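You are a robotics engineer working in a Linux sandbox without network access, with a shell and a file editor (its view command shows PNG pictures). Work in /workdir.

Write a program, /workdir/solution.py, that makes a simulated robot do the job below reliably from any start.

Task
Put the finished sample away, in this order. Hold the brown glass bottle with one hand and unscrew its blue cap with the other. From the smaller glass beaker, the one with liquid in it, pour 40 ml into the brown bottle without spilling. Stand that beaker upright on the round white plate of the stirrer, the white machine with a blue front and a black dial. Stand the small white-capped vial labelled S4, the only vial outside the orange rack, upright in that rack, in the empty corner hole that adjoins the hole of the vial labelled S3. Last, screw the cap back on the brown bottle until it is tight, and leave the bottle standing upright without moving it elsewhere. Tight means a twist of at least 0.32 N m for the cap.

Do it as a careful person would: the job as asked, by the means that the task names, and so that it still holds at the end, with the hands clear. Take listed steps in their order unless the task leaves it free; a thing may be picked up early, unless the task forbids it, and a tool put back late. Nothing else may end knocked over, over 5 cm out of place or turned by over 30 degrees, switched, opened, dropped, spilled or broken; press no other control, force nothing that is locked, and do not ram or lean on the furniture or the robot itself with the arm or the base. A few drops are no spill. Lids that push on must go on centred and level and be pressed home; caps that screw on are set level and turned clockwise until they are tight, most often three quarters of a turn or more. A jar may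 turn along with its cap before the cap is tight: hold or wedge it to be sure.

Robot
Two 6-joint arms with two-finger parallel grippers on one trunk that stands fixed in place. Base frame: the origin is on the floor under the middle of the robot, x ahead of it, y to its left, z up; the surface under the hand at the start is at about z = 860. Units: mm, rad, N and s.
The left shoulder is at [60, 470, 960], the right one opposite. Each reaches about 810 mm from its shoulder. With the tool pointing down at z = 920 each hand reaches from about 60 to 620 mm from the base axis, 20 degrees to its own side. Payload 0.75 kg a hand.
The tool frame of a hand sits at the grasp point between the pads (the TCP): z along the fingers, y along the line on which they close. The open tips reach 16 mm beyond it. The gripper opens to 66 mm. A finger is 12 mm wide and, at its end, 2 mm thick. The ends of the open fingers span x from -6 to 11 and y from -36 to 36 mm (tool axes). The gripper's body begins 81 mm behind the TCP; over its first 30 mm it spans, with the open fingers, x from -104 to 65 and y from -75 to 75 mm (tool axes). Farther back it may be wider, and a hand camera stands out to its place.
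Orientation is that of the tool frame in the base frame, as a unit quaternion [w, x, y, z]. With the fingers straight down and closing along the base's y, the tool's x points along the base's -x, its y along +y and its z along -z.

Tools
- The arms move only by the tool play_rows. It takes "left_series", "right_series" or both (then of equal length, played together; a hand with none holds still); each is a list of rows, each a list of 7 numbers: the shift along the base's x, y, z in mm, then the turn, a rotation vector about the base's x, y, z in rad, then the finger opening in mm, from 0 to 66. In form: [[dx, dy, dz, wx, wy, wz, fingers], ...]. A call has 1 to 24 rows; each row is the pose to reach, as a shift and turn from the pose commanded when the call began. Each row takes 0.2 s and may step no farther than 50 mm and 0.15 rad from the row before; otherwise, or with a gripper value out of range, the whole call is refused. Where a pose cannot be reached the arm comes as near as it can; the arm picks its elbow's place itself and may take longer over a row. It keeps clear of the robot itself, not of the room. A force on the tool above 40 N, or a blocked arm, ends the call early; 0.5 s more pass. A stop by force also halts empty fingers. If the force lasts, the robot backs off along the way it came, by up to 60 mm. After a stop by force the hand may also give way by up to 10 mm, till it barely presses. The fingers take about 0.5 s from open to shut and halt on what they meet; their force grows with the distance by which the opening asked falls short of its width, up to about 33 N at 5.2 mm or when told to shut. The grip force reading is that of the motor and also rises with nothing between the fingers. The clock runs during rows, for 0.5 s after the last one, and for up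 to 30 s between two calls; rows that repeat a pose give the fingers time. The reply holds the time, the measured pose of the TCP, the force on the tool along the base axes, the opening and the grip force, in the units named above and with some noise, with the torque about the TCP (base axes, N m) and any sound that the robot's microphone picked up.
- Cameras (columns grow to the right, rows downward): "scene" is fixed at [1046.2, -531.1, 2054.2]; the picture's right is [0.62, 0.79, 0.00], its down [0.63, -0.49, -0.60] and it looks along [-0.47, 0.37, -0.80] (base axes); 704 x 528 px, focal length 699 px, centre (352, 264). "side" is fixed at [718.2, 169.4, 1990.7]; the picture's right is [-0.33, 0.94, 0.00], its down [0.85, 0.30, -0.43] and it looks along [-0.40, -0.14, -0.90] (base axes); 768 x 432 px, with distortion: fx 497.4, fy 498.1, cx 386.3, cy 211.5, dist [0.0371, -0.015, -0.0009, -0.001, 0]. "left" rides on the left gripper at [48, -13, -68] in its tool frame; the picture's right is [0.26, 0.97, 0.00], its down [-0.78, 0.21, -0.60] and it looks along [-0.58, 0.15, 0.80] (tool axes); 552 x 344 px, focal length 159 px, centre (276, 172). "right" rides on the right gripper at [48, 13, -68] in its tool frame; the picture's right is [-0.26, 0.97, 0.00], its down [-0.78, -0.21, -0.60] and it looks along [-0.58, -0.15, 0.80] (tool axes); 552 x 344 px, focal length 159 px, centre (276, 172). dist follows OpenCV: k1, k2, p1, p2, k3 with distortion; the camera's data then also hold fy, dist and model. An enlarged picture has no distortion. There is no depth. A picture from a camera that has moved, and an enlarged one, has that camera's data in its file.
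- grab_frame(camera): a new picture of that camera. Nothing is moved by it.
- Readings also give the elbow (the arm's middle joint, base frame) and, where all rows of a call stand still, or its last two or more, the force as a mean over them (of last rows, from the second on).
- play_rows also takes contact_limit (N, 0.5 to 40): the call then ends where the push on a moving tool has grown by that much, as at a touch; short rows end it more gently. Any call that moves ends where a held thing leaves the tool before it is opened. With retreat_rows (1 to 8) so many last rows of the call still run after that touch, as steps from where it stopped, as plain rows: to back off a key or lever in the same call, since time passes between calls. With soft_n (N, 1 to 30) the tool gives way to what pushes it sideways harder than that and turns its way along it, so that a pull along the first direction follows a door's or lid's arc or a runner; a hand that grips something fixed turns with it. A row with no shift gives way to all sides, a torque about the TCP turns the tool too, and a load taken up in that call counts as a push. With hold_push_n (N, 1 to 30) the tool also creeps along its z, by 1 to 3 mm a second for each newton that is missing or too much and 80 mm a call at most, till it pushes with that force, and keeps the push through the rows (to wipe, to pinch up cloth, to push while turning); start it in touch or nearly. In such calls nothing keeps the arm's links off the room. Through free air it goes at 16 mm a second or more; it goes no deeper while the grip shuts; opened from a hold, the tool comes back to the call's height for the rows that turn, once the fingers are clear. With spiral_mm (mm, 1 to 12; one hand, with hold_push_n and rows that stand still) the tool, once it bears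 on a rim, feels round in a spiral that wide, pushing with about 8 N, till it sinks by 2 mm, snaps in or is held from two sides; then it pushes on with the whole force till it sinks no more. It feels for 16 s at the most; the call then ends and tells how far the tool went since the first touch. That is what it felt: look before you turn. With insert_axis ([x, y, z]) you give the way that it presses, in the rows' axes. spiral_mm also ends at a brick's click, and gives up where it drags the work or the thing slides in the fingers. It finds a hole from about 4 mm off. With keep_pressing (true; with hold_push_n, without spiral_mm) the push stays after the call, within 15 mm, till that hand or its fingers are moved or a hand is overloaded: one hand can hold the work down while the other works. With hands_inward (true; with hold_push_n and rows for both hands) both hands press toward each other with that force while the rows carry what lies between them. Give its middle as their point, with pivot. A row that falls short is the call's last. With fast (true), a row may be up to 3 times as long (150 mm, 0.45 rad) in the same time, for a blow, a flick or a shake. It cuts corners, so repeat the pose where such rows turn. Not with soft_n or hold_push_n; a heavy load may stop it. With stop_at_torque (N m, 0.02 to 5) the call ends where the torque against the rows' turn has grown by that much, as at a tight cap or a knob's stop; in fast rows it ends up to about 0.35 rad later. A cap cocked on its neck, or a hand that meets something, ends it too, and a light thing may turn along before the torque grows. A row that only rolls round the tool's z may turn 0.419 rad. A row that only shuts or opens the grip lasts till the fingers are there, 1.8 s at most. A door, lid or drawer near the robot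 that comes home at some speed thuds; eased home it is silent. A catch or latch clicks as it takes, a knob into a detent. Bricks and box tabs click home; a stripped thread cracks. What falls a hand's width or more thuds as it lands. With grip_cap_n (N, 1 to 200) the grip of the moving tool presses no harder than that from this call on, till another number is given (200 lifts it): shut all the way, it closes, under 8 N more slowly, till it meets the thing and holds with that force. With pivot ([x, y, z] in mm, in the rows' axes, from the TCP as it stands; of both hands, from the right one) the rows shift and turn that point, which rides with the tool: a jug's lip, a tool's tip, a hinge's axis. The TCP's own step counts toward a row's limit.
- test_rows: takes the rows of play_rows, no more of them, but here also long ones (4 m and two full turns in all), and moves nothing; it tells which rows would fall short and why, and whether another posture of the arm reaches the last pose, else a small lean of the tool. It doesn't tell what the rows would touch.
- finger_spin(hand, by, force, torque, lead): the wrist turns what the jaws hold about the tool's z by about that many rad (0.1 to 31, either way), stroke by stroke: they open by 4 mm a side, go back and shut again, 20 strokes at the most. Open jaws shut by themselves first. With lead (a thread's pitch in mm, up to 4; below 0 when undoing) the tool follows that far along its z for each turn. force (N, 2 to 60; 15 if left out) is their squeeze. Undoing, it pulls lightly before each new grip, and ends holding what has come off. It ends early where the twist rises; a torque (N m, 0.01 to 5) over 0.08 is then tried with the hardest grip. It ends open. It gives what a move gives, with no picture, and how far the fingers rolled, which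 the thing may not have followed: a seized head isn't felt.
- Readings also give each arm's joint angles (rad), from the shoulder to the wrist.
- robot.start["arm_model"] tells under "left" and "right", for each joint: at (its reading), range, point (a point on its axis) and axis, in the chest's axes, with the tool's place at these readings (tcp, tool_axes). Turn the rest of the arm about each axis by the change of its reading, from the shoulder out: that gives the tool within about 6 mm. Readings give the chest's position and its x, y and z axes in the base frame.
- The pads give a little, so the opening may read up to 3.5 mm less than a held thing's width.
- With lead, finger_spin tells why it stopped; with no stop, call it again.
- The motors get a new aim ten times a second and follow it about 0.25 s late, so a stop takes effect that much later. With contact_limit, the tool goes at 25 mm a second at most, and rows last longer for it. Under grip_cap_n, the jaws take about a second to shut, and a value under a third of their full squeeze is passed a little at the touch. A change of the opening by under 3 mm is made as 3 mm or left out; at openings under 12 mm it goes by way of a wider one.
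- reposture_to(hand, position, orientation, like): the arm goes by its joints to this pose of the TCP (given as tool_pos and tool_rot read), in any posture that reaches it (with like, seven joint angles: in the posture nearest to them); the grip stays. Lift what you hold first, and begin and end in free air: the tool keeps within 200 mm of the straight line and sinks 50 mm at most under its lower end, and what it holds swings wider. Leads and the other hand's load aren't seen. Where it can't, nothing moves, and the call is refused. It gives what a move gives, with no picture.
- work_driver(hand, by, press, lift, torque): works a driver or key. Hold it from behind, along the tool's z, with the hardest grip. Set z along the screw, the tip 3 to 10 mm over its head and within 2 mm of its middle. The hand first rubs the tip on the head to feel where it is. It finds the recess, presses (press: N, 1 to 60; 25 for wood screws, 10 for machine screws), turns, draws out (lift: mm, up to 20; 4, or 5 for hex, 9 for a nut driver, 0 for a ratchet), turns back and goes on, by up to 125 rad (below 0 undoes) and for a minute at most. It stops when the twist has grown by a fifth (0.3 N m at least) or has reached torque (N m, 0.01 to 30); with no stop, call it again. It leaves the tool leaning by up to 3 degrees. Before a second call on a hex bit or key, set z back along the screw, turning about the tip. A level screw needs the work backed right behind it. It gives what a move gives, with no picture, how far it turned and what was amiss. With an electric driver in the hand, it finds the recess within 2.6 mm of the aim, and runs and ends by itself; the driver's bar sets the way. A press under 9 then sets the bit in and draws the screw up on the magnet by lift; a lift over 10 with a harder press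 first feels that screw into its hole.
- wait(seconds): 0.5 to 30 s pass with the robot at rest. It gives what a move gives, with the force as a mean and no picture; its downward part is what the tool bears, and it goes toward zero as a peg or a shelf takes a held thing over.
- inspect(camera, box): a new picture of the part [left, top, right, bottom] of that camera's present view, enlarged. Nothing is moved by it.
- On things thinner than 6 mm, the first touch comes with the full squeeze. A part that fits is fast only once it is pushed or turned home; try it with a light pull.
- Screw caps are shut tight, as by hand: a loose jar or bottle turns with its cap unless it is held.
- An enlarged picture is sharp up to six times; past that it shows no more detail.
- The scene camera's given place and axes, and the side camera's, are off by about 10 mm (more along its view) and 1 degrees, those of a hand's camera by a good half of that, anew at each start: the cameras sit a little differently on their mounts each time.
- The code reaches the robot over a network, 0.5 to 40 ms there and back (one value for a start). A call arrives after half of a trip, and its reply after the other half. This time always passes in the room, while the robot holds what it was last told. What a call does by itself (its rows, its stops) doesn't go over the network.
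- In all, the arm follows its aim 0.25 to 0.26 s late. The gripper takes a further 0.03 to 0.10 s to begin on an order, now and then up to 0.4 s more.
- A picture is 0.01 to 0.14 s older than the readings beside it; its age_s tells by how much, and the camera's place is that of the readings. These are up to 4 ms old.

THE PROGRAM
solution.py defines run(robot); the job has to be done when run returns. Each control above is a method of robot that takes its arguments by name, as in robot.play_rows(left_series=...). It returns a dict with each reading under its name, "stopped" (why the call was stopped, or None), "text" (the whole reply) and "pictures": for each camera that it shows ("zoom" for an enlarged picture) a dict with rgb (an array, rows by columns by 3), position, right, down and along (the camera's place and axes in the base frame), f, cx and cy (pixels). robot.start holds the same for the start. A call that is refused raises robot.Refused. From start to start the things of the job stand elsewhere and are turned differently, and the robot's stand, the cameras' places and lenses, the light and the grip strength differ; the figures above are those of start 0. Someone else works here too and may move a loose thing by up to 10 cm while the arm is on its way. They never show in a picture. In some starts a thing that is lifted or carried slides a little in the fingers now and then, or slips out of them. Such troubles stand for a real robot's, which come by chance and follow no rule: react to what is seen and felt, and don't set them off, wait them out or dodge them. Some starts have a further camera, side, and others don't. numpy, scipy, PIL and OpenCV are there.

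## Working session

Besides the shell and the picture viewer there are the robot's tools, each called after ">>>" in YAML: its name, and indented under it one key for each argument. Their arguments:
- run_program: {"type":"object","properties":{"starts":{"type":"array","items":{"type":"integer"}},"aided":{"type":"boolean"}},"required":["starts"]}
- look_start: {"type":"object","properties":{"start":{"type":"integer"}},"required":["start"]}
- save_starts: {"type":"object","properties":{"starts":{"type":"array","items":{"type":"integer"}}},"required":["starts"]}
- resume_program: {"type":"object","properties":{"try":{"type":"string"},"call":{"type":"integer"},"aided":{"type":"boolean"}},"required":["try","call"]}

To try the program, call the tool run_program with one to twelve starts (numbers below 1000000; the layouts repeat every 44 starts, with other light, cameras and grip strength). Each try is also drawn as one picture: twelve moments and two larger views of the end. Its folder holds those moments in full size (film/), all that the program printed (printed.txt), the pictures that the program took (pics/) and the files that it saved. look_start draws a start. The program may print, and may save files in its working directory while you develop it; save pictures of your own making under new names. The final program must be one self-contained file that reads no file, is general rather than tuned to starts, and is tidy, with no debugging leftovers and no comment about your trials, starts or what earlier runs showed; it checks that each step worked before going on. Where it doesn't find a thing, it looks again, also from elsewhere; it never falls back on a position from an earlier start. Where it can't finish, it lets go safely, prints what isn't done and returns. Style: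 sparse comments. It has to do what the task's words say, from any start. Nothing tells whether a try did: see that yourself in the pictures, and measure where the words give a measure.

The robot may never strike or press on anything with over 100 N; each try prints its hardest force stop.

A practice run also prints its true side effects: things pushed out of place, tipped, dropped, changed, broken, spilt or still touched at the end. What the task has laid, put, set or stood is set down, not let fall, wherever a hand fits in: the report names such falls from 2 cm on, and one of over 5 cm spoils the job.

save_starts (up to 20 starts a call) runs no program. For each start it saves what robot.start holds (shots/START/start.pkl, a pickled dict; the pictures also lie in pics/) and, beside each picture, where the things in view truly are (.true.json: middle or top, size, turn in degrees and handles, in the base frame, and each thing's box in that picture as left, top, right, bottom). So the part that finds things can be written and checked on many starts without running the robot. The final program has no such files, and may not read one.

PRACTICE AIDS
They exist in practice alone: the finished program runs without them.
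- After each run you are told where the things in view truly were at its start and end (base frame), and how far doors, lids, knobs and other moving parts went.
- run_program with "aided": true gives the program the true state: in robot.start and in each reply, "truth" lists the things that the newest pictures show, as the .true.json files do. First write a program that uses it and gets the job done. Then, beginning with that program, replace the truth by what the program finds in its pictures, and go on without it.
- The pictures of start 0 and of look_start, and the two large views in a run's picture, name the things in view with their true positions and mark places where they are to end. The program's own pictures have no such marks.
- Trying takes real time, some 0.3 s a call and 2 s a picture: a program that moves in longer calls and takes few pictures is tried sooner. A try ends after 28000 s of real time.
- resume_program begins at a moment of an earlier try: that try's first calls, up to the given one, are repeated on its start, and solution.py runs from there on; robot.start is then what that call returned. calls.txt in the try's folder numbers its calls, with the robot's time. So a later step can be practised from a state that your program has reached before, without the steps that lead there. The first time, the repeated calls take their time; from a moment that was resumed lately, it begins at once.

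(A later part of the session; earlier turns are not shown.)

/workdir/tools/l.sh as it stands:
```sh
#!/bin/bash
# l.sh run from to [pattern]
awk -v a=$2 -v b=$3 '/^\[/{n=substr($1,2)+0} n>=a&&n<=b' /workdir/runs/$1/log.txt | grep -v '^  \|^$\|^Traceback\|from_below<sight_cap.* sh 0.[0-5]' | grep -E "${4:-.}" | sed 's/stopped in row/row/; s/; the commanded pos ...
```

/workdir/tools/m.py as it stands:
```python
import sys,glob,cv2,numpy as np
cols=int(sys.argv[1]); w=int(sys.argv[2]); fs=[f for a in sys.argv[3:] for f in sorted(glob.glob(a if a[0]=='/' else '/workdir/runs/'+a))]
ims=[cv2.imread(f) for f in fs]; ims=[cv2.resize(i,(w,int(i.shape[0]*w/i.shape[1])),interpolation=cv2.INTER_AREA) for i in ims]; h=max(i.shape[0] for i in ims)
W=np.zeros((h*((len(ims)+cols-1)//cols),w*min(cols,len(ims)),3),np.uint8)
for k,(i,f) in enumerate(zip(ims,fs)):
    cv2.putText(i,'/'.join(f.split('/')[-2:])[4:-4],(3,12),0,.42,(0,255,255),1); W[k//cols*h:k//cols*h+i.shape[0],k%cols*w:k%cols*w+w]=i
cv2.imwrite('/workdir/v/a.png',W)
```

>>> run_program:
  starts: [143,145,146,148,150,163,88,22]
  aided: true

```text
start 143: the program ran to its end; ended at 1031 s after 534 calls; force stops 0; side effects: none; picture: runs/034_start143/film.png
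truly, at the start (base frame, mm): lab bottle middle [425.0, -2.0, 928.0], turned -142.0 degrees; small beaker middle [435.0, -213.0, 896.0], turned -28.0 degrees; stirrer plate top [700.0, -120.0, 930.0], turned -90.0 degrees; sample vial middle [400.0, 100.0, 888.0], turned -90.0 degrees; vial rack back third hole top [583.0, 134.0, 864.0], turned -87.0 degrees; measuring cylinder middle [540.0, -440.0, 985.0], turned -90.0 degrees; jar lid middle [535.0, -620.0, 929.0], turned -100.0 degrees; weighing dish middle [538.0, -535.0, 871.0], turned -90.0 degrees; fluorescence detector zero key middle [601.0, 641.0, 992.0], slid to -0.0 (shut 0.0, open 1.0); salt jar middle [535.0, -620.0, 896.0], turned -100.0 degrees; glass syringe middle [537.0, 374.0, 865.0], turned 86.0 degrees; fluorescence detector read key middle [601.0, 641.0, 961.0], slid to -0.0 (shut 0.0, open 1.0); cell lid middle [694.0, 511.0, 1059.0], turned to -0.0 degrees (shut 0.0, open 120.0); bottle cap middle [560.0, -735.0, 983.0], turned -80.0 degrees; mixer cup middle [630.0, -330.0, 951.0], slid to -0.0 (shut 0.0, open 4.0); fluorescence detector ok key middle [600.0, 669.0, 953.0], slid to -0.0 (shut 0.0, open 1.0)
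truly, at the end (base frame, mm): lab bottle middle [421.0, -5.0, 928.0], turned -142.0 degrees; small beaker middle [696.0, -119.0, 966.0], turned -41.0 degrees; stirrer plate top [700.0, -120.0, 930.0], turned -90.0 degrees; sample vial middle [582.0, 133.0, 892.0], turned -75.0 degrees; vial rack back third hole top [582.0, 134.0, 864.0], turned -87.0 degrees; measuring cylinder middle [540.0, -440.0, 985.0], turned -90.0 degrees; jar lid middle [535.0, -620.0, 929.0], turned -100.0 degrees; glass syringe middle [537.0, 374.0, 865.0], turned 86.0 degrees; weighing dish middle [538.0, -535.0, 871.0], turned -90.0 degrees; syringe plunger middle [531.0, 296.0, 865.0], slid to -0.0 (shut 0.0, open 60.0); mixer cup middle [630.0, -330.0, 951.0], slid to -0.0 (shut 0.0, open 4.0); vial cap middle [536.0, 216.0, 918.0], turned -100.0 degrees; salt jar middle [535.0, -620.0, 896.0], turned -100.0 degrees; fluorescence detector zero key middle [601.0, 641.0, 992.0], slid to -0.0 (shut 0.0, open 1.0); sponge middle [525.0, -250.0, 873.0]; sealed reference cell middle [608.0, 389.0, 891.0], turned -94.0 degrees
truly, parts that move: fluorescence detector zero key slides from 0 (shut) to 1 (open) mm: -0 at the start, -0 to -0 on the way, -0 at the end; fluorescence detector read key slides from 0 (shut) to 1 (open) mm: -0 at the start, -0 to -0 on the way, -0 at the end; cell lid turns from 0 (shut) to 120 (open) degrees: -0 at the start, -0 to -0 on the way, -0 at the end; mixer cup slides from 0 (shut) to 4 (open) mm: -0 at the start, -0 to -0 on the way, -0 at the end; fluorescence detector ok key slides from 0 (shut) to 1 (open) mm: -0 at the start, -0 to -0 on the way, -0 at the end; stirrer dial turns from 0 (shut) to 180 (open) degrees: 0 at the start, 0 to 0 on the way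, 0 at the end; spare eject button slides from 0 (shut) to 2 (open) mm: -0 at the start, -0 to -0 on the way, -0 at the end; syringe plunger slides from 0 (shut) to 60 (open) mm: -0 at the start, -0 to -0 on the way, -0 at the end
Poured 40.0 ml.
FAIL stand 273 Failed('the small beaker has slid in the fingers')
FAIL stand 310 Failed('the small beaker has slid in the fingers')
DONE [57.0, 24.3, 17.0] 0.86 7.6

start 145: the program ran to its end; ended at 907 s after 471 calls; force stops 0; side effects: none; picture: runs/034_start145/film.png
truly, at the start (base frame, mm): lab bottle middle [439.0, 2.0, 928.0], turned -6.0 degrees; small beaker middle [418.0, -193.0, 896.0], turned 119.0 degrees; stirrer plate top [700.0, -120.0, 930.0], turned -90.0 degrees; sample vial middle [400.0, 100.0, 888.0], turned -90.0 degrees; vial rack back third hole top [583.0, 134.0, 864.0], turned -87.0 degrees; measuring cylinder middle [540.0, -440.0, 985.0], turned -90.0 degrees; jar lid middle [535.0, -620.0, 929.0], turned -100.0 degrees; weighing dish middle [538.0, -535.0, 871.0], turned -90.0 degrees; fluorescence detector zero key middle [601.0, 641.0, 992.0], slid to -0.0 (shut 0.0, open 1.0); salt jar middle [535.0, -620.0, 896.0], turned -100.0 degrees; glass syringe middle [537.0, 374.0, 865.0], turned 86.0 degrees; fluorescence detector read key middle [601.0, 641.0, 961.0], slid to -0.0 (shut 0.0, open 1.0); cell lid middle [694.0, 511.0, 1059.0], turned to -0.0 degrees (shut 0.0, open 120.0); bottle cap middle [560.0, -735.0, 983.0], turned -80.0 degrees; syringe plunger middle [531.0, 296.0, 865.0], slid to -0.0 (shut 0.0, open 60.0); sealed reference cell middle [608.0, 389.0, 891.0], turned -94.0 degrees
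truly, at the end (base frame, mm): lab bottle middle [437.0, -2.0, 928.0], turned 5.0 degrees; small beaker middle [701.0, -119.0, 966.0], turned 103.0 degrees; stirrer plate top [700.0, -120.0, 930.0], turned -90.0 degrees; sample vial middle [584.0, 134.0, 892.0], turned -75.0 degrees; vial rack back third hole top [583.0, 134.0, 864.0], turned -87.0 degrees; measuring cylinder middle [540.0, -440.0, 985.0], turned -90.0 degrees; glass syringe middle [537.0, 374.0, 865.0], turned 86.0 degrees; jar lid middle [535.0, -620.0, 929.0], turned -100.0 degrees; weighing dish middle [538.0, -535.0, 871.0], turned -90.0 degrees; syringe plunger middle [531.0, 296.0, 865.0], slid to -0.0 (shut 0.0, open 60.0); vial cap middle [537.0, 216.0, 918.0], turned -100.0 degrees; fluorescence detector zero key middle [601.0, 641.0, 992.0], slid to -0.0 (shut 0.0, open 1.0); sealed reference cell middle [608.0, 389.0, 891.0], turned -94.0 degrees; mixer cup middle [630.0, -330.0, 951.0], slid to -0.0 (shut 0.0, open 4.0); sealed reference cell middle [606.0, 363.0, 891.0], turned -94.0 degrees; cell lid middle [694.0, 511.0, 1059.0], turned to -0.0 degrees (shut 0.0, open 120.0)
truly, parts that move: fluorescence detector zero key slides from 0 (shut) to 1 (open) mm: -0 at the start, -0 to -0 on the way, -0 at the end; fluorescence detector read key slides from 0 (shut) to 1 (open) mm: -0 at the start, -0 to -0 on the way, -0 at the end; cell lid turns from 0 (shut) to 120 (open) degrees: -0 at the start, -0 to -0 on the way, -0 at the end; syringe plunger slides from 0 (shut) to 60 (open) mm: -0 at the start, -0 to -0 on the way, -0 at the end; mixer cup slides from 0 (shut) to 4 (open) mm: -0 at the start, -0 to -0 on the way, -0 at the end; fluorescence detector ok key slides from 0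 (shut) to 1 (open) mm: -0 at the start, -0 to -0 on the way, -0 at the end; stirrer dial turns from 0 (shut) to 180 (open) degrees: 0 at the start, 0 to 0 on the way, 0 at the end; spare eject button slides from 0 (shut) to 2 (open) mm: -0 at the start, -0 to -0 on the way, -0 at the end
Poured 41.2 ml.
DONE [56.9, 24.8, 15.8] 0.97 7.8

start 146: the program ran to its end; ended at 896 s after 450 calls; force stops 0; side effects: none; picture: runs/034_start146/film.png
truly, at the start (base frame, mm): lab bottle middle [358.0, 28.0, 928.0], turned -110.0 degrees; small beaker middle [430.0, -183.0, 896.0], turned -81.0 degrees; stirrer plate top [700.0, -120.0, 930.0], turned -90.0 degrees; sample vial middle [400.0, 100.0, 888.0], turned -90.0 degrees; vial rack back third hole top [583.0, 134.0, 864.0], turned -87.0 degrees; measuring cylinder middle [540.0, -440.0, 985.0], turned -90.0 degrees; jar lid middle [535.0, -620.0, 929.0], turned -100.0 degrees; weighing dish middle [538.0, -535.0, 871.0], turned -90.0 degrees; fluorescence detector zero key middle [601.0, 641.0, 992.0], slid to -0.0 (shut 0.0, open 1.0); salt jar middle [535.0, -620.0, 896.0], turned -100.0 degrees; glass syringe middle [537.0, 374.0, 865.0], turned 86.0 degrees; fluorescence detector read key middle [601.0, 641.0, 961.0], slid to -0.0 (shut 0.0, open 1.0); bottle cap middle [560.0, -735.0, 983.0], turned -80.0 degrees; cell lid middle [694.0, 511.0, 1059.0], turned to -0.0 degrees (shut 0.0, open 120.0); mixer cup middle [630.0, -330.0, 951.0], slid to -0.0 (shut 0.0, open 4.0); syringe plunger middle [531.0, 296.0, 865.0], slid to -0.0 (shut 0.0, open 60.0)
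truly, at the end (base frame, mm): lab bottle middle [356.0, 25.0, 928.0], turned -106.0 degrees; small beaker middle [697.0, -119.0, 966.0], turned -91.0 degrees; stirrer plate top [700.0, -120.0, 930.0], turned -90.0 degrees; sample vial middle [585.0, 133.0, 892.0], turned -46.0 degrees; vial rack back third hole top [583.0, 134.0, 864.0], turned -87.0 degrees; measuring cylinder middle [540.0, -440.0, 985.0], turned -90.0 degrees; jar lid middle [535.0, -620.0, 929.0], turned -100.0 degrees; glass syringe middle [537.0, 374.0, 865.0], turned 86.0 degrees; weighing dish middle [538.0, -535.0, 871.0], turned -90.0 degrees; syringe plunger middle [531.0, 296.0, 865.0], slid to -0.0 (shut 0.0, open 60.0); mixer cup middle [630.0, -330.0, 951.0], slid to -0.0 (shut 0.0, open 4.0); vial cap middle [537.0, 216.0, 918.0], turned -100.0 degrees; fluorescence detector zero key middle [601.0, 641.0, 992.0], slid to -0.0 (shut 0.0, open 1.0); salt jar middle [535.0, -620.0, 896.0], turned -100.0 degrees; sponge middle [525.0, -250.0, 873.0]; sealed reference cell middle [608.0, 389.0, 891.0], turned -94.0 degrees
truly, parts that move: fluorescence detector zero key slides from 0 (shut) to 1 (open) mm: -0 at the start, -0 to -0 on the way, -0 at the end; fluorescence detector read key slides from 0 (shut) to 1 (open) mm: -0 at the start, -0 to -0 on the way, -0 at the end; cell lid turns from 0 (shut) to 120 (open) degrees: -0 at the start, -0 to -0 on the way, -0 at the end; mixer cup slides from 0 (shut) to 4 (open) mm: -0 at the start, -0 to -0 on the way, -0 at the end; syringe plunger slides from 0 (shut) to 60 (open) mm: -0 at the start, -0 to -0 on the way, -0 at the end; fluorescence detector ok key slides from 0 (shut) to 1 (open) mm: -0 at the start, -0 to -0 on the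 way, -0 at the end; stirrer dial turns from 0 (shut) to 180 (open) degrees: 0 at the start, 0 to 0 on the way, 0 at the end; spare eject button slides from 0 (shut) to 2 (open) mm: -0 at the start, -0 to -0 on the way, -0 at the end
Poured 41.9 ml.
DONE [56.6, 25.5, 14.7] 0.99 7.6

start 148: the program ran to its end; ended at 914 s after 458 calls; force stops 0; side effects: none; picture: runs/034_start148/film.png
truly, at the start (base frame, mm): lab bottle middle [376.0, -5.0, 928.0], turned -79.0 degrees; small beaker middle [378.0, -202.0, 896.0], turned 115.0 degrees; stirrer plate top [700.0, -120.0, 930.0], turned -90.0 degrees; sample vial middle [400.0, 100.0, 888.0], turned -90.0 degrees; vial rack back third hole top [583.0, 134.0, 864.0], turned -87.0 degrees; measuring cylinder middle [540.0, -440.0, 985.0], turned -90.0 degrees; jar lid middle [535.0, -620.0, 929.0], turned -100.0 degrees; weighing dish middle [538.0, -535.0, 871.0], turned -90.0 degrees; fluorescence detector zero key middle [601.0, 641.0, 992.0], slid to -0.0 (shut 0.0, open 1.0); salt jar middle [535.0, -620.0, 896.0], turned -100.0 degrees; glass syringe middle [537.0, 374.0, 865.0], turned 86.0 degrees; fluorescence detector read key middle [601.0, 641.0, 961.0], slid to -0.0 (shut 0.0, open 1.0); cell lid middle [694.0, 511.0, 1059.0], turned to -0.0 degrees (shut 0.0, open 120.0); syringe plunger middle [531.0, 296.0, 865.0], slid to -0.0 (shut 0.0, open 60.0); fluorescence detector ok key middle [600.0, 669.0, 953.0], slid to -0.0 (shut 0.0, open 1.0); sealed reference cell middle [608.0, 389.0, 891.0], turned -94.0 degrees
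truly, at the end (base frame, mm): lab bottle middle [376.0, -10.0, 928.0], turned -79.0 degrees; small beaker middle [699.0, -120.0, 966.0], turned 104.0 degrees; stirrer plate top [700.0, -120.0, 930.0], turned -90.0 degrees; sample vial middle [584.0, 132.0, 892.0], turned -75.0 degrees; vial rack back third hole top [583.0, 134.0, 864.0], turned -87.0 degrees; measuring cylinder middle [540.0, -440.0, 985.0], turned -90.0 degrees; jar lid middle [535.0, -620.0, 929.0], turned -100.0 degrees; glass syringe middle [537.0, 374.0, 865.0], turned 86.0 degrees; weighing dish middle [538.0, -535.0, 871.0], turned -90.0 degrees; syringe plunger middle [531.0, 296.0, 865.0], slid to -0.0 (shut 0.0, open 60.0); vial cap middle [537.0, 216.0, 918.0], turned -100.0 degrees; fluorescence detector zero key middle [601.0, 641.0, 992.0], slid to -0.0 (shut 0.0, open 1.0); mixer cup middle [630.0, -330.0, 951.0], slid to -0.0 (shut 0.0, open 4.0); salt jar middle [535.0, -620.0, 896.0], turned -100.0 degrees; sealed reference cell middle [608.0, 389.0, 891.0], turned -94.0 degrees; sealed reference cell middle [606.0, 363.0, 891.0], turned -94.0 degrees
truly, parts that move: fluorescence detector zero key slides from 0 (shut) to 1 (open) mm: -0 at the start, -0 to -0 on the way, -0 at the end; fluorescence detector read key slides from 0 (shut) to 1 (open) mm: -0 at the start, -0 to -0 on the way, -0 at the end; cell lid turns from 0 (shut) to 120 (open) degrees: -0 at the start, -0 to -0 on the way, -0 at the end; syringe plunger slides from 0 (shut) to 60 (open) mm: -0 at the start, -0 to -0 on the way, -0 at the end; fluorescence detector ok key slides from 0 (shut) to 1 (open) mm: -0 at the start, -0 to -0 on the way, -0 at the end; mixer cup slides from 0 (shut) to 4 (open) mm: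 -0 at the start, -0 to -0 on the way, -0 at the end; stirrer dial turns from 0 (shut) to 180 (open) degrees: 0 at the start, 0 to 0 on the way, 0 at the end; spare eject button slides from 0 (shut) to 2 (open) mm: -0 at the start, -0 to -0 on the way, -0 at the end
Poured 40.3 ml.
DONE [55.6, 24.6, 15.3] 0.84 7.6

start 150: the program ran to its end; ended at 927 s after 481 calls; force stops 0; side effects: none; picture: runs/034_start150/film.png
truly, at the start (base frame, mm): lab bottle middle [424.0, 16.0, 928.0], turned 171.0 degrees; small beaker middle [365.0, -187.0, 896.0], turned 100.0 degrees; stirrer plate top [700.0, -120.0, 930.0], turned -90.0 degrees; sample vial middle [400.0, 100.0, 888.0], turned -90.0 degrees; vial rack back third hole top [583.0, 134.0, 864.0], turned -87.0 degrees; measuring cylinder middle [540.0, -440.0, 985.0], turned -90.0 degrees; jar lid middle [535.0, -620.0, 929.0], turned -100.0 degrees; weighing dish middle [538.0, -535.0, 871.0], turned -90.0 degrees; fluorescence detector zero key middle [601.0, 641.0, 992.0], slid to -0.0 (shut 0.0, open 1.0); salt jar middle [535.0, -620.0, 896.0], turned -100.0 degrees; glass syringe middle [537.0, 374.0, 865.0], turned 86.0 degrees; fluorescence detector read key middle [601.0, 641.0, 961.0], slid to -0.0 (shut 0.0, open 1.0); cell lid middle [694.0, 511.0, 1059.0], turned to -0.0 degrees (shut 0.0, open 120.0); bottle cap middle [560.0, -735.0, 983.0], turned -80.0 degrees; fluorescence detector ok key middle [600.0, 669.0, 953.0], slid to -0.0 (shut 0.0, open 1.0); syringe plunger middle [531.0, 296.0, 865.0], slid to -0.0 (shut 0.0, open 60.0)
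truly, at the end (base frame, mm): lab bottle middle [415.0, 7.0, 928.0], turned -170.0 degrees; small beaker middle [703.0, -119.0, 966.0], turned 86.0 degrees; stirrer plate top [700.0, -120.0, 930.0], turned -90.0 degrees; sample vial middle [585.0, 133.0, 892.0], turned -75.0 degrees; vial rack back third hole top [583.0, 134.0, 864.0], turned -87.0 degrees; measuring cylinder middle [540.0, -440.0, 985.0], turned -90.0 degrees; jar lid middle [535.0, -620.0, 929.0], turned -100.0 degrees; glass syringe middle [537.0, 374.0, 865.0], turned 86.0 degrees; weighing dish middle [538.0, -535.0, 871.0], turned -90.0 degrees; syringe plunger middle [531.0, 296.0, 865.0], slid to -0.0 (shut 0.0, open 60.0); vial cap middle [537.0, 216.0, 918.0], turned -100.0 degrees; mixer cup middle [630.0, -330.0, 951.0], slid to -0.0 (shut 0.0, open 4.0); fluorescence detector zero key middle [601.0, 641.0, 992.0], slid to -0.0 (shut 0.0, open 1.0); sealed reference cell middle [608.0, 389.0, 891.0], turned -94.0 degrees; salt jar middle [535.0, -620.0, 896.0], turned -100.0 degrees; sealed reference cell middle [606.0, 363.0, 891.0], turned -94.0 degrees
truly, parts that move: fluorescence detector zero key slides from 0 (shut) to 1 (open) mm: -0 at the start, -0 to -0 on the way, -0 at the end; fluorescence detector read key slides from 0 (shut) to 1 (open) mm: -0 at the start, -0 to -0 on the way, -0 at the end; cell lid turns from 0 (shut) to 120 (open) degrees: -0 at the start, -0 to -0 on the way, -0 at the end; fluorescence detector ok key slides from 0 (shut) to 1 (open) mm: -0 at the start, -0 to -0 on the way, -0 at the end; syringe plunger slides from 0 (shut) to 60 (open) mm: -0 at the start, -0 to -0 on the way, -0 at the end; mixer cup slides from 0 (shut) to 4 (open) mm: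 -0 at the start, -0 to -0 on the way, -0 at the end; stirrer dial turns from 0 (shut) to 180 (open) degrees: 0 at the start, 0 to 0 on the way, 0 at the end; spare eject button slides from 0 (shut) to 2 (open) mm: -0 at the start, -0 to -0 on the way, -0 at the end
Poured 40.3 ml.
DONE [58.4, 25.8, 18.1] 0.91 7.5

start 163: the program ran to its end; ended at 696 s after 375 calls; force stops 0; side effects: none; picture: runs/034_start163/film.png
truly, at the start (base frame, mm): lab bottle middle [471.0, -73.0, 928.0], turned -95.0 degrees; small beaker middle [438.0, -286.0, 896.0], turned 69.0 degrees; stirrer plate top [700.0, -220.0, 930.0], turned -90.0 degrees; sample vial middle [400.0, 0.0, 888.0], turned -90.0 degrees; vial rack back third hole top [583.0, 34.0, 864.0], turned -87.0 degrees; cap middle [471.0, -73.0, 989.0], turned -95.0 degrees; fluorescence detector zero key middle [601.0, 541.0, 992.0], slid to -0.0 (shut 0.0, open 1.0); fluorescence detector ex key middle [600.0, 560.0, 999.0], slid to -0.0 (shut 0.0, open 1.0); fluorescence detector digit two key middle [599.0, 594.0, 999.0], slid to -0.0 (shut 0.0, open 1.0); fluorescence detector read key middle [601.0, 541.0, 961.0], slid to -0.0 (shut 0.0, open 1.0); fluorescence detector ok key middle [600.0, 569.0, 953.0], slid to -0.0 (shut 0.0, open 1.0); vial cap middle [400.0, 0.0, 914.0], turned -90.0 degrees; medium beaker middle [535.0, -210.0, 907.0], turned -70.0 degrees; cell lid middle [694.0, 411.0, 1059.0], turned to -0.0 degrees (shut 0.0, open 120.0); bottle cap middle [650.0, -95.0, 1023.0], turned -90.0 degrees; sponge middle [525.0, -350.0, 873.0]
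truly, at the end (base frame, mm): lab bottle middle [471.0, -72.0, 928.0], turned -95.0 degrees; small beaker middle [450.0, -283.0, 896.0], turned 68.0 degrees; stirrer plate top [700.0, -220.0, 930.0], turned -90.0 degrees; sample vial middle [400.0, 0.0, 888.0], turned -90.0 degrees; vial rack back third hole top [583.0, 34.0, 864.0], turned -87.0 degrees; measuring cylinder middle [540.0, -540.0, 985.0], turned -90.0 degrees; fluorescence detector zero key middle [601.0, 541.0, 992.0], slid to -0.0 (shut 0.0, open 1.0); fluorescence detector ex key middle [600.0, 560.0, 999.0], slid to -0.0 (shut 0.0, open 1.0); fluorescence detector read key middle [601.0, 541.0, 961.0], slid to -0.0 (shut 0.0, open 1.0); fluorescence detector digit two key middle [599.0, 594.0, 999.0], slid to -0.0 (shut 0.0, open 1.0); sponge middle [525.0, -350.0, 873.0]; fluorescence detector ok key middle [600.0, 569.0, 953.0], slid to -0.0 (shut 0.0, open 1.0); mixer cup middle [630.0, -430.0, 951.0], slid to -0.0 (shut 0.0, open 4.0); cell lid middle [694.0, 411.0, 1059.0], turned to -0.0 degrees (shut 0.0, open 120.0); cap middle [327.0, -161.0, 873.0], turned -10.0 degrees; glass syringe middle [537.0, 274.0, 865.0], turned 86.0 degrees
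truly, parts that move: fluorescence detector zero key slides from 0 (shut) to 1 (open) mm: -0 at the start, -0 to -0 on the way, -0 at the end; fluorescence detector ex key slides from 0 (shut) to 1 (open) mm: -0 at the start, -0 to -0 on the way, -0 at the end; fluorescence detector digit two key slides from 0 (shut) to 1 (open) mm: -0 at the start, -0 to -0 on the way, -0 at the end; fluorescence detector read key slides from 0 (shut) to 1 (open) mm: -0 at the start, -0 to -0 on the way, -0 at the end; fluorescence detector ok key slides from 0 (shut) to 1 (open) mm: -0 at the start, -0 to -0 on the way, -0 at the end; cell lid turns from 0 (shut) to 120 (open) degrees: -0 at the start, -0 to -0 on the way, -0 at the end; mixer cup slides from 0 (shut) to 4 (open) mm: -0 at the start, -0 to -0 on the way, -0 at the end; stirrer dial turns from 0 (shut) to 180 (open) degrees: 0 at the start, 0 to 0 on the way, 0 at the end
FAIL pour 171 Failed('the bottle is not seen under the beaker')
FAIL pour 217 Failed('the bottle is not seen under the beaker')
FAIL pour 261 Failed('the bottle is not seen under the beaker')
FAIL pour 308 Failed('the bottle is not seen under the beaker')
FAIL pour 353 Failed('the bottle is not seen under the beaker')

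start 88: the program ran to its end; ended at 844 s after 478 calls; force stops 0; side effects: beaker tipped; spilled 24 ml or g; beaker was dropped, not set down; something was spilt; picture: runs/034_start88/film.png
truly, at the start (base frame, mm): lab bottle middle [338.0, -192.0, 928.0], turned -178.0 degrees; small beaker middle [437.0, -277.0, 896.0], turned 143.0 degrees; stirrer plate top [700.0, -220.0, 930.0], turned -90.0 degrees; sample vial middle [400.0, 0.0, 888.0], turned -90.0 degrees; vial rack back third hole top [583.0, 34.0, 864.0], turned -87.0 degrees; cap middle [338.0, -192.0, 989.0], turned -178.0 degrees; fluorescence detector zero key middle [601.0, 540.0, 992.0], slid to -0.0 (shut 0.0, open 1.0); fluorescence detector ex key middle [600.0, 560.0, 999.0], slid to -0.0 (shut 0.0, open 1.0); fluorescence detector read key middle [601.0, 540.0, 961.0], slid to -0.0 (shut 0.0, open 1.0); fluorescence detector ok key middle [600.0, 568.0, 953.0], slid to -0.0 (shut 0.0, open 1.0); vial cap middle [400.0, 0.0, 914.0], turned -90.0 degrees; medium beaker middle [535.0, -210.0, 907.0], turned -70.0 degrees; cell lid middle [694.0, 411.0, 1059.0], turned to -0.0 degrees (shut 0.0, open 120.0); bottle cap middle [650.0, -95.0, 1023.0], turned -90.0 degrees; glass syringe middle [537.0, 274.0, 865.0], turned 86.0 degrees; sponge middle [525.0, -350.0, 873.0]
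truly, at the end (base frame, mm): lab bottle middle [338.0, -191.0, 928.0], turned -174.0 degrees; small beaker middle [460.0, -322.0, 885.0], turned 114.0 degrees; stirrer plate top [700.0, -220.0, 930.0], turned -90.0 degrees; sample vial middle [400.0, 0.0, 888.0], turned -90.0 degrees; vial rack back third hole top [583.0, 34.0, 864.0], turned -87.0 degrees; cap middle [328.0, -460.0, 873.0], turned 166.0 degrees; measuring cylinder middle [540.0, -540.0, 985.0], turned -90.0 degrees; fluorescence detector zero key middle [601.0, 540.0, 992.0], slid to -0.0 (shut 0.0, open 1.0); fluorescence detector ex key middle [600.0, 560.0, 999.0], slid to -0.0 (shut 0.0, open 1.0); sponge middle [528.0, -351.0, 873.0]; fluorescence detector read key middle [601.0, 540.0, 961.0], slid to -0.0 (shut 0.0, open 1.0); mixer cup middle [630.0, -430.0, 951.0], slid to -0.0 (shut 0.0, open 4.0); fluorescence detector ok key middle [600.0, 568.0, 953.0], slid to -0.0 (shut 0.0, open 1.0); cell lid middle [694.0, 411.0, 1059.0], turned to -0.0 degrees (shut 0.0, open 120.0); medium beaker middle [535.0, -210.0, 907.0], turned -70.0 degrees; vortex mixer middle [630.0, -430.0, 899.0], turned -95.0 degrees
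truly, parts that move: fluorescence detector zero key slides from 0 (shut) to 1 (open) mm: -0 at the start, -0 to -0 on the way, -0 at the end; fluorescence detector ex key slides from 0 (shut) to 1 (open) mm: -0 at the start, -0 to -0 on the way, -0 at the end; fluorescence detector read key slides from 0 (shut) to 1 (open) mm: -0 at the start, -0 to -0 on the way, -0 at the end; fluorescence detector ok key slides from 0 (shut) to 1 (open) mm: -0 at the start, -0 to -0 on the way, -0 at the end; cell lid turns from 0 (shut) to 120 (open) degrees: -0 at the start, -0 to -0 on the way, -0 at the end; stirrer dial turns from 0 (shut) to 180 (open) degrees: 0 at the start, 0 to 0 on the way, 0 at the end; mixer cup slides from 0 (shut) to 4 (open) mm: -0 at the start, -0 to -0 on the way, -0 at the end; spare eject button slides from 0 (shut) to 2 (open) mm: -0 at the start, -0 to -0 on the way, -0 at the end
FAIL pour 284 Slipped('the small beaker slipped from the right hand')
FAIL pour 333 Failed('the small beaker is not to be found')
FAIL pour 380 Failed('the small beaker is not to be found')
FAIL pour 427 Failed('the small beaker is not to be found')
FAIL pour 474 Failed('the small beaker is not to be found')

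start 22: the program ran to its end; ended at 783 s after 421 calls; force stops 0; side effects: none; picture: runs/034_start22/film.png
truly, at the start (base frame, mm): lab bottle middle [350.0, -111.0, 928.0], turned 132.0 degrees; small beaker middle [328.0, -305.0, 896.0], turned -34.0 degrees; stirrer plate top [650.0, -220.0, 930.0], turned -90.0 degrees; sample vial middle [350.0, 0.0, 888.0], turned -90.0 degrees; vial rack back third hole top [533.0, 34.0, 864.0], turned -87.0 degrees; cap middle [350.0, -111.0, 989.0], turned 132.0 degrees; fluorescence detector zero key middle [551.0, 540.0, 992.0], slid to -0.0 (shut 0.0, open 1.0); fluorescence detector ex key middle [550.0, 560.0, 999.0], slid to -0.0 (shut 0.0, open 1.0); fluorescence detector digit three key middle [550.0, 577.0, 999.0], slid to -0.0 (shut 0.0, open 1.0); fluorescence detector digit two key middle [549.0, 594.0, 999.0], slid to -0.0 (shut 0.0, open 1.0); fluorescence detector digit one key middle [549.0, 610.0, 999.0], slid to -0.0 (shut 0.0, open 1.0); fluorescence detector read key middle [551.0, 540.0, 961.0], slid to -0.0 (shut 0.0, open 1.0); fluorescence detector ok key middle [550.0, 568.0, 953.0], slid to -0.0 (shut 0.0, open 1.0); vial cap middle [350.0, 0.0, 914.0], turned -90.0 degrees; medium beaker middle [485.0, -210.0, 907.0], turned -70.0 degrees; cell lid middle [644.0, 411.0, 1059.0], turned to -0.0 degrees (shut 0.0, open 120.0)
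truly, at the end (base frame, mm): lab bottle middle [345.0, -108.0, 928.0], turned 130.0 degrees; small beaker middle [648.0, -219.0, 966.0], turned -46.0 degrees; stirrer plate top [650.0, -220.0, 930.0], turned -90.0 degrees; sample vial middle [534.0, 32.0, 892.0], turned -75.0 degrees; vial rack back third hole top [533.0, 34.0, 864.0], turned -87.0 degrees; measuring cylinder middle [490.0, -540.0, 985.0], turned -90.0 degrees; fluorescence detector zero key middle [551.0, 540.0, 992.0], slid to -0.0 (shut 0.0, open 1.0); fluorescence detector ex key middle [550.0, 560.0, 999.0], slid to -0.0 (shut 0.0, open 1.0); fluorescence detector digit three key middle [550.0, 577.0, 999.0], slid to -0.0 (shut 0.0, open 1.0); fluorescence detector read key middle [551.0, 540.0, 961.0], slid to -0.0 (shut 0.0, open 1.0); fluorescence detector digit two key middle [549.0, 594.0, 999.0], slid to -0.0 (shut 0.0, open 1.0); fluorescence detector digit one key middle [549.0, 610.0, 999.0], slid to -0.0 (shut 0.0, open 1.0); sponge middle [475.0, -350.0, 873.0]; fluorescence detector ok key middle [550.0, 568.0, 953.0], slid to -0.0 (shut 0.0, open 1.0); mixer cup middle [580.0, -430.0, 951.0], slid to -0.0 (shut 0.0, open 4.0); cell lid middle [644.0, 411.0, 1059.0], turned to -0.0 degrees (shut 0.0, open 120.0)
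truly, parts that move: fluorescence detector zero key slides from 0 (shut) to 1 (open) mm: -0 at the start, -0 to -0 on the way, -0 at the end; fluorescence detector ex key slides from 0 (shut) to 1 (open) mm: -0 at the start, -0 to -0 on the way, -0 at the end; fluorescence detector digit three key slides from 0 (shut) to 1 (open) mm: -0 at the start, -0 to -0 on the way, -0 at the end; fluorescence detector digit two key slides from 0 (shut) to 1 (open) mm: -0 at the start, -0 to -0 on the way, -0 at the end; fluorescence detector digit one key slides from 0 (shut) to 1 (open) mm: -0 at the start, -0 to -0 on the way, -0 at the end; fluorescence detector read key slides from 0 (shut) to 1 (open) mm: -0 at the start, -0 to -0 on the way, -0 at the end; fluorescence detector ok key slides from 0 (shut) to 1 (open) mm: -0 at the start, -0 to -0 on the way, -0 at the end; cell lid turns from 0 (shut) to 120 (open) degrees: -0 at the start, -0 to -0 on the way, -0 at the end
Poured 40.9 ml.
DONE [58.7, 28.4, 17.8] 0.84 7.5
```

```bash
cd /workdir; tools/l.sh 034_start88 150 290 | cut -c1-190 | grep -v -E "content|Bottle.confirm" | head -90; sed -n 270,290p runs/034_start88/calls.txt | cut -c1-250
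```

```text
[151 t308] review Beaker tip<g same err [-5.4 -0.6 -0.6] tilt 61.29 61
[153 t312] review Beaker tip<g same err [-5.2 -0.6 -1.2] tilt 66.73 66
[155 t316] review Beaker tip<g same err [-5.6 -0.5 -1.2] tilt 71.06 71
[158 t324] review Beaker tip<g same err [-5. 0. -0.9] tilt 73.84 73
[159 t328] Pouring.tip 53.66 73.66 73.84 offset -0.57
[162 t334] review Beaker put<pour same err [-4.5 1.5 0. ] tilt 0.28 0
[172 t353] ease put 14.76 [-4.8 0.2 3.9] T-0.22 [432.9 -274.3 -0.4]
[181 t368] fit Beaker confirm<inspect<measure sh 0.64 [432.5 -274.6 -1.8] moved [-0.4 -0.3 -1.8] tilt0.0 err [-5.5 0.4 -1.8]
[183 t370] fit Beaker confirm<inspect<measure sh 0.60 [431.2 -275.2 1.1] moved [-1.3 -0.6 1.1] tilt0.0 err [-6.8 -0.2 1.1]
[184 t370] fit Beaker confirm<measure<g sh 0.59 [430.1 -273.7 -0.7] moved [-1.1 1.6 -0.7] tilt0.0 err [-7.9 1.3 -0.7]
[184 t370] fit Beaker confirm<measure<g sh 0.64 [432.5 -274.6 -1.8] moved [2.4 -0.9 -1.8] tilt0.0 err [-5.5 0.4 -1.8]
[184 t370] fit Beaker confirm<measure<g sh 0.60 [431.2 -275.2 1.1] moved [-1.3 -0.6 1.1] tilt0.0 err [-6.8 -0.2 1.1]
[184 t370] Pouring.measure 20.65
[184 t370] Pouring.plan_pour 0.63 0.00 0.79 spout 5.67
[187 t378] fit Beaker confirm<lift<pour sh 0.53 [433.1 -273.1 -0.6] moved [1.9 2.1 -0.6] tilt0.0 err [-4.9 1.9 -0.6]
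[190 t384] shut right small beaker 50.40 [434.3 -273.1 36.1]
[192 t386] review Beaker lift<pour same err [-4.7 1. -0.2] tilt 0.38 1
[195 t392] review Beaker tip<g NEW turn [0.5 -4.3 0. ] foot [-5.1 -0. -2.1] err [-5.3 -0.4 2. ] tilt 24.85 25
[196 t392] fit Bottle check_bottle<tip<g sh 0.41 [334.3 -191.3 0.1] moved [-0.3 -0.4 0.7] tilt0.0 err [-3.7 -0.3 0.1]
[198 t396] review Beaker tip<g same err [-7.3 -2.2 2.4] tilt 68.39 67
[201 t399] review Beaker tip<g same err [-7.9 -3. 2.5] tilt 68.59 67
[204 t407] review Beaker tip<g same err [-7.6 -2.4 2.5] tilt 71.29 70
[205 t411] Pouring.tip 68.17 76.77 None offset -1.72
[208 t418] review Beaker put<pour NEW turn [1.2 -6.2 -0. ] foot [-10.4 0.1 -1.9] err [-6.9 0.5 1.9] tilt 1.84 1
[215 t431] ease put 17.54 [0.5 1.6 0.6] T-0.32 [433.9 -271.1 2. ]
[224 t446] fit Beaker confirm<inspect<measure sh 0.64 [435.5 -271.4 -1.3] moved [1.5 -0.3 -1.3] tilt0.0 err [-5.5 0.6 -1.3]
[226 t448] fit Beaker confirm<inspect<measure sh 0.61 [434.1 -271.7 1.1] moved [-1.3 -0.3 1.1] tilt0.0 err [-6.9 0.3 1.1]
[227 t448] fit Beaker confirm<measure<g sh 0.58 [433.1 -270.2 -0.7] moved [-1. 1.6 -0.7] tilt0.0 err [-7.9 1.8 -0.7]
[227 t448] fit Beaker confirm<measure<g sh 0.64 [435.5 -271.4 -1.3] moved [2.4 -1.3 -1.3] tilt0.0 err [-5.5 0.6 -1.3]
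[227 t448] fit Beaker confirm<measure<g sh 0.61 [434.1 -271.7 1.1] moved [-1.3 -0.3 1.1] tilt0.0 err [-6.9 0.3 1.1]
[227 t448] Pouring.measure 20.63
[227 t448] Pouring.plan_pour 0.64 0.00 0.79 spout 5.67
[230 t456] fit Beaker confirm<lift<pour sh 0.57 [435.1 -270.7 0.4] moved [1. 1.1 0.4] tilt0.0 err [-5.9 1.3 0.4]
[235 t466] shut right small beaker 50.70 [435.3 -270.3 37.8]
[237 t468] review Beaker lift<pour NEW turn [0.7 -3.7 0. ] foot [-3.2 0.1 -1.5] err [-6.3 0.4 2.8] tilt 3.85 3
[240 t474] review Beaker tip<g same err [-5.5 0.2 1.8] tilt 29.12 30
[241 t474] fit Bottle check_bottle<tip<g sh 0.37 [334.6 -190.9 -0.1] moved [0. 0. 0.5] tilt0.0 err [-3.4 0.1 -0.1]
[243 t478] review Beaker tip<g same err [-3.8 1.4 1.7] tilt 68.04 69
[246 t481] review Beaker tip<g same err [-3.9 0.6 1.7] tilt 69.83 70
[249 t490] review Beaker tip<g same err [-4. 0.9 1. ] tilt 72.48 73
[250 t493] Pouring.tip 68.18 76.77 None offset -1.72
[253 t500] review Beaker put<pour same err [-6.4 0.3 1.8] tilt 0.72 2
[260 t513] ease put 16.96 [-1.1 2.4 4.7] T-0.33 [436.8 -269.4 2.1]
[269 t528] fit Beaker confirm<inspect<measure sh 0.61 [438.2 -269.4 -1.4] moved [1.4 -0.1 -1.4] tilt0.0 err [-4.8 0.6 -1.4]
[271 t531] fit Beaker confirm<inspect<measure sh 0.59 [436.7 -269.9 1.4] moved [-1.5 -0.4 1.4] tilt0.0 err [-6.3 0.1 1.4]
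[272 t531] fit Beaker confirm<measure<g sh 0.60 [435.7 -268.2 -0.7] moved [-1. 1.6 -0.7] tilt0.0 err [-7.3 1.8 -0.7]
[272 t531] fit Beaker confirm<measure<g sh 0.61 [438.2 -269.4 -1.4] moved [2.5 -1.2 -1.4] tilt0.0 err [-4.8 0.6 -1.4]
[272 t531] fit Beaker confirm<measure<g sh 0.59 [436.7 -269.9 1.4] moved [-1.5 -0.4 1.4] tilt0.0 err [-6.3 0.1 1.4]
[272 t531] Pouring.measure 20.67
[272 t531] Pouring.plan_pour 0.64 0.00 0.79 spout 5.67
[275 t539] fit Beaker confirm<lift<pour sh 0.49 [439.8 -269. -0.6] moved [3.1 0.9 -0.6] tilt0.0 err [-3.2 1. -0.6]
[281 t550] shut right small beaker 50.40 [440.1 -267.7 37.5]
[283 t552] review Beaker lift<pour NEW turn [0.1 -1.8 -0. ] foot [-2.7 0.2 -3. ] err [-6.4 -0.3 2.5] tilt 1.79 1
[284 t555] right follow<swing<<genexpr><travel stop: row 5 (right hand): the held thing left the tool [-2.1 -1.1 -1.2] T+0.20 w0.0 [454.7 -271.3 122.5] ['stopped in row 5
[284 t555] Traceback (most recent call last):
<run_path>.Slipped: the small beaker slipped from the right hand
270 530.6 s play_rows
271 530.6 s inspect
272 530.6 s inspect
273 536.1 s play_rows
274 538.8 s play_rows
275 538.8 s inspect
276 540.6 s play_rows
277 542.6 s play_rows
278 544.9 s play_rows
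279 546.8 s play_rows
280 548.7 s play_rows
281 550.0 s play_rows
282 552.0 s play_rows
283 552.0 s inspect
284 554.9 s play_rows
285 556.0 s play_rows
286 556.8 s play_rows
287 558.5 s play_rows
288 560.0 s play_rows
289 562.5 s play_rows
290 563.6 s play_rows
```

```bash
cd /workdir; tools/l.sh 034_start163 135 218 | cut -c1-190 | grep -v -E "content" | head -60; ls runs/034_start163 | grep -E "f(14|15|16|17)._.*jpg"
```

```text
[149 t336] fit Bottle confirm<confirm<g sh 0.53 [465. -69.2 0.8] moved [0.8 -0.4 0.8] tilt0.0 err [-6. 2.8 0.8]
[149 t336] Bottle.confirm True False blue -18.67
[149 t336] ===== 2 pour
[151 t337] fit Bottle confirm<confirm<g sh 0.55 [465.2 -68.8 0.9] moved [0.3 0.4 0.9] tilt0.0 err [-5.8 3.2 0.9]
[151 t337] Bottle.confirm True False blue -20.73
[154 t341] fit Beaker confirm<inspect<measure sh 0.69 [433.9 -282.1 -0.7] moved [0.4 -0.1 -0.7] tilt0.0 err [-4.1 3.9 -0.7]
[156 t343] fit Beaker confirm<inspect<measure sh 0.67 [432.2 -282.8 1.3] moved [-1.7 -0.6 1.3] tilt0.0 err [-5.8 3.2 1.3]
[157 t343] fit Beaker confirm<measure<g sh 0.64 [432. -281.9 -2.2] moved [-0.2 0.9 -2.2] tilt0.0 err [-6. 4.1 -2.2]
[157 t343] fit Beaker confirm<measure<g sh 0.69 [433.9 -282.1 -0.7] moved [1.9 -0.3 -0.7] tilt0.0 err [-4.1 3.9 -0.7]
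[157 t343] fit Beaker confirm<measure<g sh 0.67 [432.2 -282.8 1.3] moved [-1.7 -0.6 1.3] tilt0.0 err [-5.8 3.2 1.3]
[157 t343] Pouring.measure 56.27
[157 t343] Pouring.plan_pour 0.47 0.50 2.03 spout 4.36
[160 t348] fit Beaker confirm<lift<pour sh 0.66 [432.8 -282.5 0.4] moved [0.6 0.2 0.4] tilt0.0 err [-5.2 3.5 0.4]
[163 t354] shut right small beaker 49.80 [434.3 -282.6 37.8]
[165 t356] review Beaker lift<pour same err [-5. 3.3 0.2] tilt 0.32 0
[169 t364] review Beaker tip<g same err [-6.8 3.6 1.2] tilt 28.85 29
[170 t364] fit Bottle check_bottle<tip<g sh 0.21 [466.3 -65.4 0.8] moved [1.1 3.3 -0. ] tilt0.0 err [-4.7 6.6 0.8]
[171 t364] fit Bottle check_bottle<tip<g sh 0.22 [463.9 -68.5 1.2] moved [-1.3 0.3 0.3] tilt0.0 err [-7.1 3.5 1.2]
[171 t364] Traceback (most recent call last):
<run_path>.Failed: the bottle is not seen under the beaker
[177 t375] review Beaker put<set_aside same err [-5.6 3. 0.5] tilt 0.13 0
[186 t392] ease put 14.75 [-0.7 -2.6 9.5] T+0.06 [435.6 -281.2 0.3]
[196 t409] fit Bottle confirm<confirm<g sh 0.53 [465.3 -69.1 1. ] moved [0. -0.3 1. ] tilt0.0 err [-5.7 2.9 1. ]
[196 t409] Bottle.confirm True False blue -21.85
[199 t413] fit Beaker confirm<inspect<measure sh 0.71 [437.2 -280.2 -0.8] moved [1.7 1. -0.8] tilt0.0 err [-3.8 3.8 -0.8]
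[201 t415] fit Beaker confirm<inspect<measure sh 0.68 [435.2 -281.2 1.2] moved [-2. -1. 1.2] tilt0.0 err [-5.8 2.8 1.2]
[202 t415] fit Beaker confirm<measure<g sh 0.63 [435.2 -280. -2.3] moved [-0. 1.2 -2.3] tilt0.0 err [-5.8 4. -2.3]
[202 t415] fit Beaker confirm<measure<g sh 0.71 [437.2 -280.2 -0.8] moved [2. -0.3 -0.8] tilt0.0 err [-3.8 3.8 -0.8]
[202 t415] fit Beaker confirm<measure<g sh 0.69 [435.2 -281.3 1.2] moved [-2. -1. 1.2] tilt0.0 err [-5.8 2.7 1.2]
[202 t415] Pouring.measure 56.15
[202 t415] Pouring.plan_pour 0.47 0.50 2.03 spout 4.36
[205 t420] fit Beaker confirm<lift<pour sh 0.73 [436.6 -280.4 0.1] moved [1.4 0.9 0.1] tilt0.0 err [-4.4 3.6 0.1]
[209 t427] shut right small beaker 49.80 [437.5 -280.9 38. ]
[211 t429] review Beaker lift<pour same err [-4.5 3.2 -0.3] tilt 0.32 0
[215 t438] review Beaker tip<g same err [-6.8 4.2 0. ] tilt 28.84 29
[216 t438] fit Bottle check_bottle<tip<g sh 0.24 [466.5 -66.4 0.6] moved [1.2 2.7 -0.4] tilt0.0 err [-4.5 5.6 0.6]
[217 t438] fit Bottle check_bottle<tip<g sh 0.18 [463.8 -68.5 0.9] moved [-1.5 0.6 -0.1] tilt0.0 err [-7.2 3.5 0.9]
[217 t438] Traceback (most recent call last):
<run_path>.Failed: the bottle is not seen under the beaker
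f149_5_Bottle.jpg
f151_6_Bottle.jpg
f154_7_Beaker.jpg
f156_8_Beaker.jpg
f157_10_Beaker.jpg
f157_11_Beaker.jpg
f157_9_Beaker.jpg
f160_12_Beaker.jpg
f165_r_Beaker.jpg
f169_r_Beaker.jpg
f170_13_Bottle.jpg
f171_14_Bottle.jpg
f177_r_Beaker.jpg
```

```bash
cd /workdir; python3 tools/m.py 2 700 '034_start163/f170_13*.jpg' '034_start163/f171_14*.jpg' '034_start88/f283_r*.jpg' '034_start88/f237_r*.jpg'; grep -h "check_bottle" runs/03[14]_*/log.txt | sed -E 's/.*sh ([0-9.]+).*moved (\[[^]]*\]).*/\1 \2/' | sort | head -50 | tr '\n' ';'; cat shots/0/*.true.json 2>/dev/null | head -c 600; ls shots/0 shots/0/pics
```

```text
    self.check_bottle();    self.check_bottle();    self.check_bottle();    self.check_bottle();    self.check_bottle();  File "solution.py", line 1819, in check_bottle;  File "solution.py", line 1819, in check_bottle;  File "solution.py", line 1819, in check_bottle;  File "solution.py", line 1819, in check_bottle;  File "solution.py", line 1819, in check_bottle;0.14 [-1.4  0.7  0.1];0.18 [-1.2  0.6  0.2];0.18 [-1.5  0.6 -0.1];0.20 [-1.4  0.2  0.4];0.21 [ 1.   2.4 -0. ];0.21 [ 1.1  3.3 -0. ];0.22 [ 0.9  2.7 -0.6];0.22 [-1.3  0.3  0.3];0.23 [-1.5  1.4  0.2];0.24 [ 1.   2.8 -0.3];0.24 [ 1.2  2.7 -0.4];0.25 [-0.3  0.   0.5];0.26 [ 0.2 -0.1  0.5];0.26 [-0.7  1.1 -0.5];0.31 [-0.1  0.1  0.8];0.33 [ 0.2 -1.4  0.4];0.33 [-1.4  0.4 -0.9];0.33 [-1.6  1.6 -0.4];0.35 [ 0.  -2.2  0.5];0.35 [-0.1  0.1  0.7];0.35 [-0.2 -0.8  0. ];0.35 [-0.4 -2.3 -0.1];0.37 [-0.1 -0.5  1.1];0.37 [0.  0.  0.5];0.38 [-0.5 -2.2 -0.4];0.39 [-0.4 -0.5  0.6];0.40 [ 0.  -1.8  0.4];0.40 [-0.6  0.2  1.3];0.40 [-1.1  1.2 -0.9];0.40 [-1.8  0.2  0.3];0.41 [-0.3 -0.4  0.7];0.41 [-1.6 -1.3  0.8];0.42 [ 0.1 -0.7  1.1];0.42 [-1.   0.4  1. ];0.46 [-0.9  0.3  1.2];0.47 [-0.1 -0.6  0.6];0.47 [-1.1 -1.2  1.8];0.48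 [-0.1 -1.9  0.7];0.50 [ 0.2 -0.2  0.3];0.50 [-0.6 -0.3  0.9];shots/0:
pics
start.pkl

shots/0/pics:
000_left.json
000_left.png
000_left.true.json
000_right.json
000_right.png
000_right.true.json
000_scene.json
000_scene.png
000_scene.true.json
000_side.json
000_side.png
000_side.true.json
```

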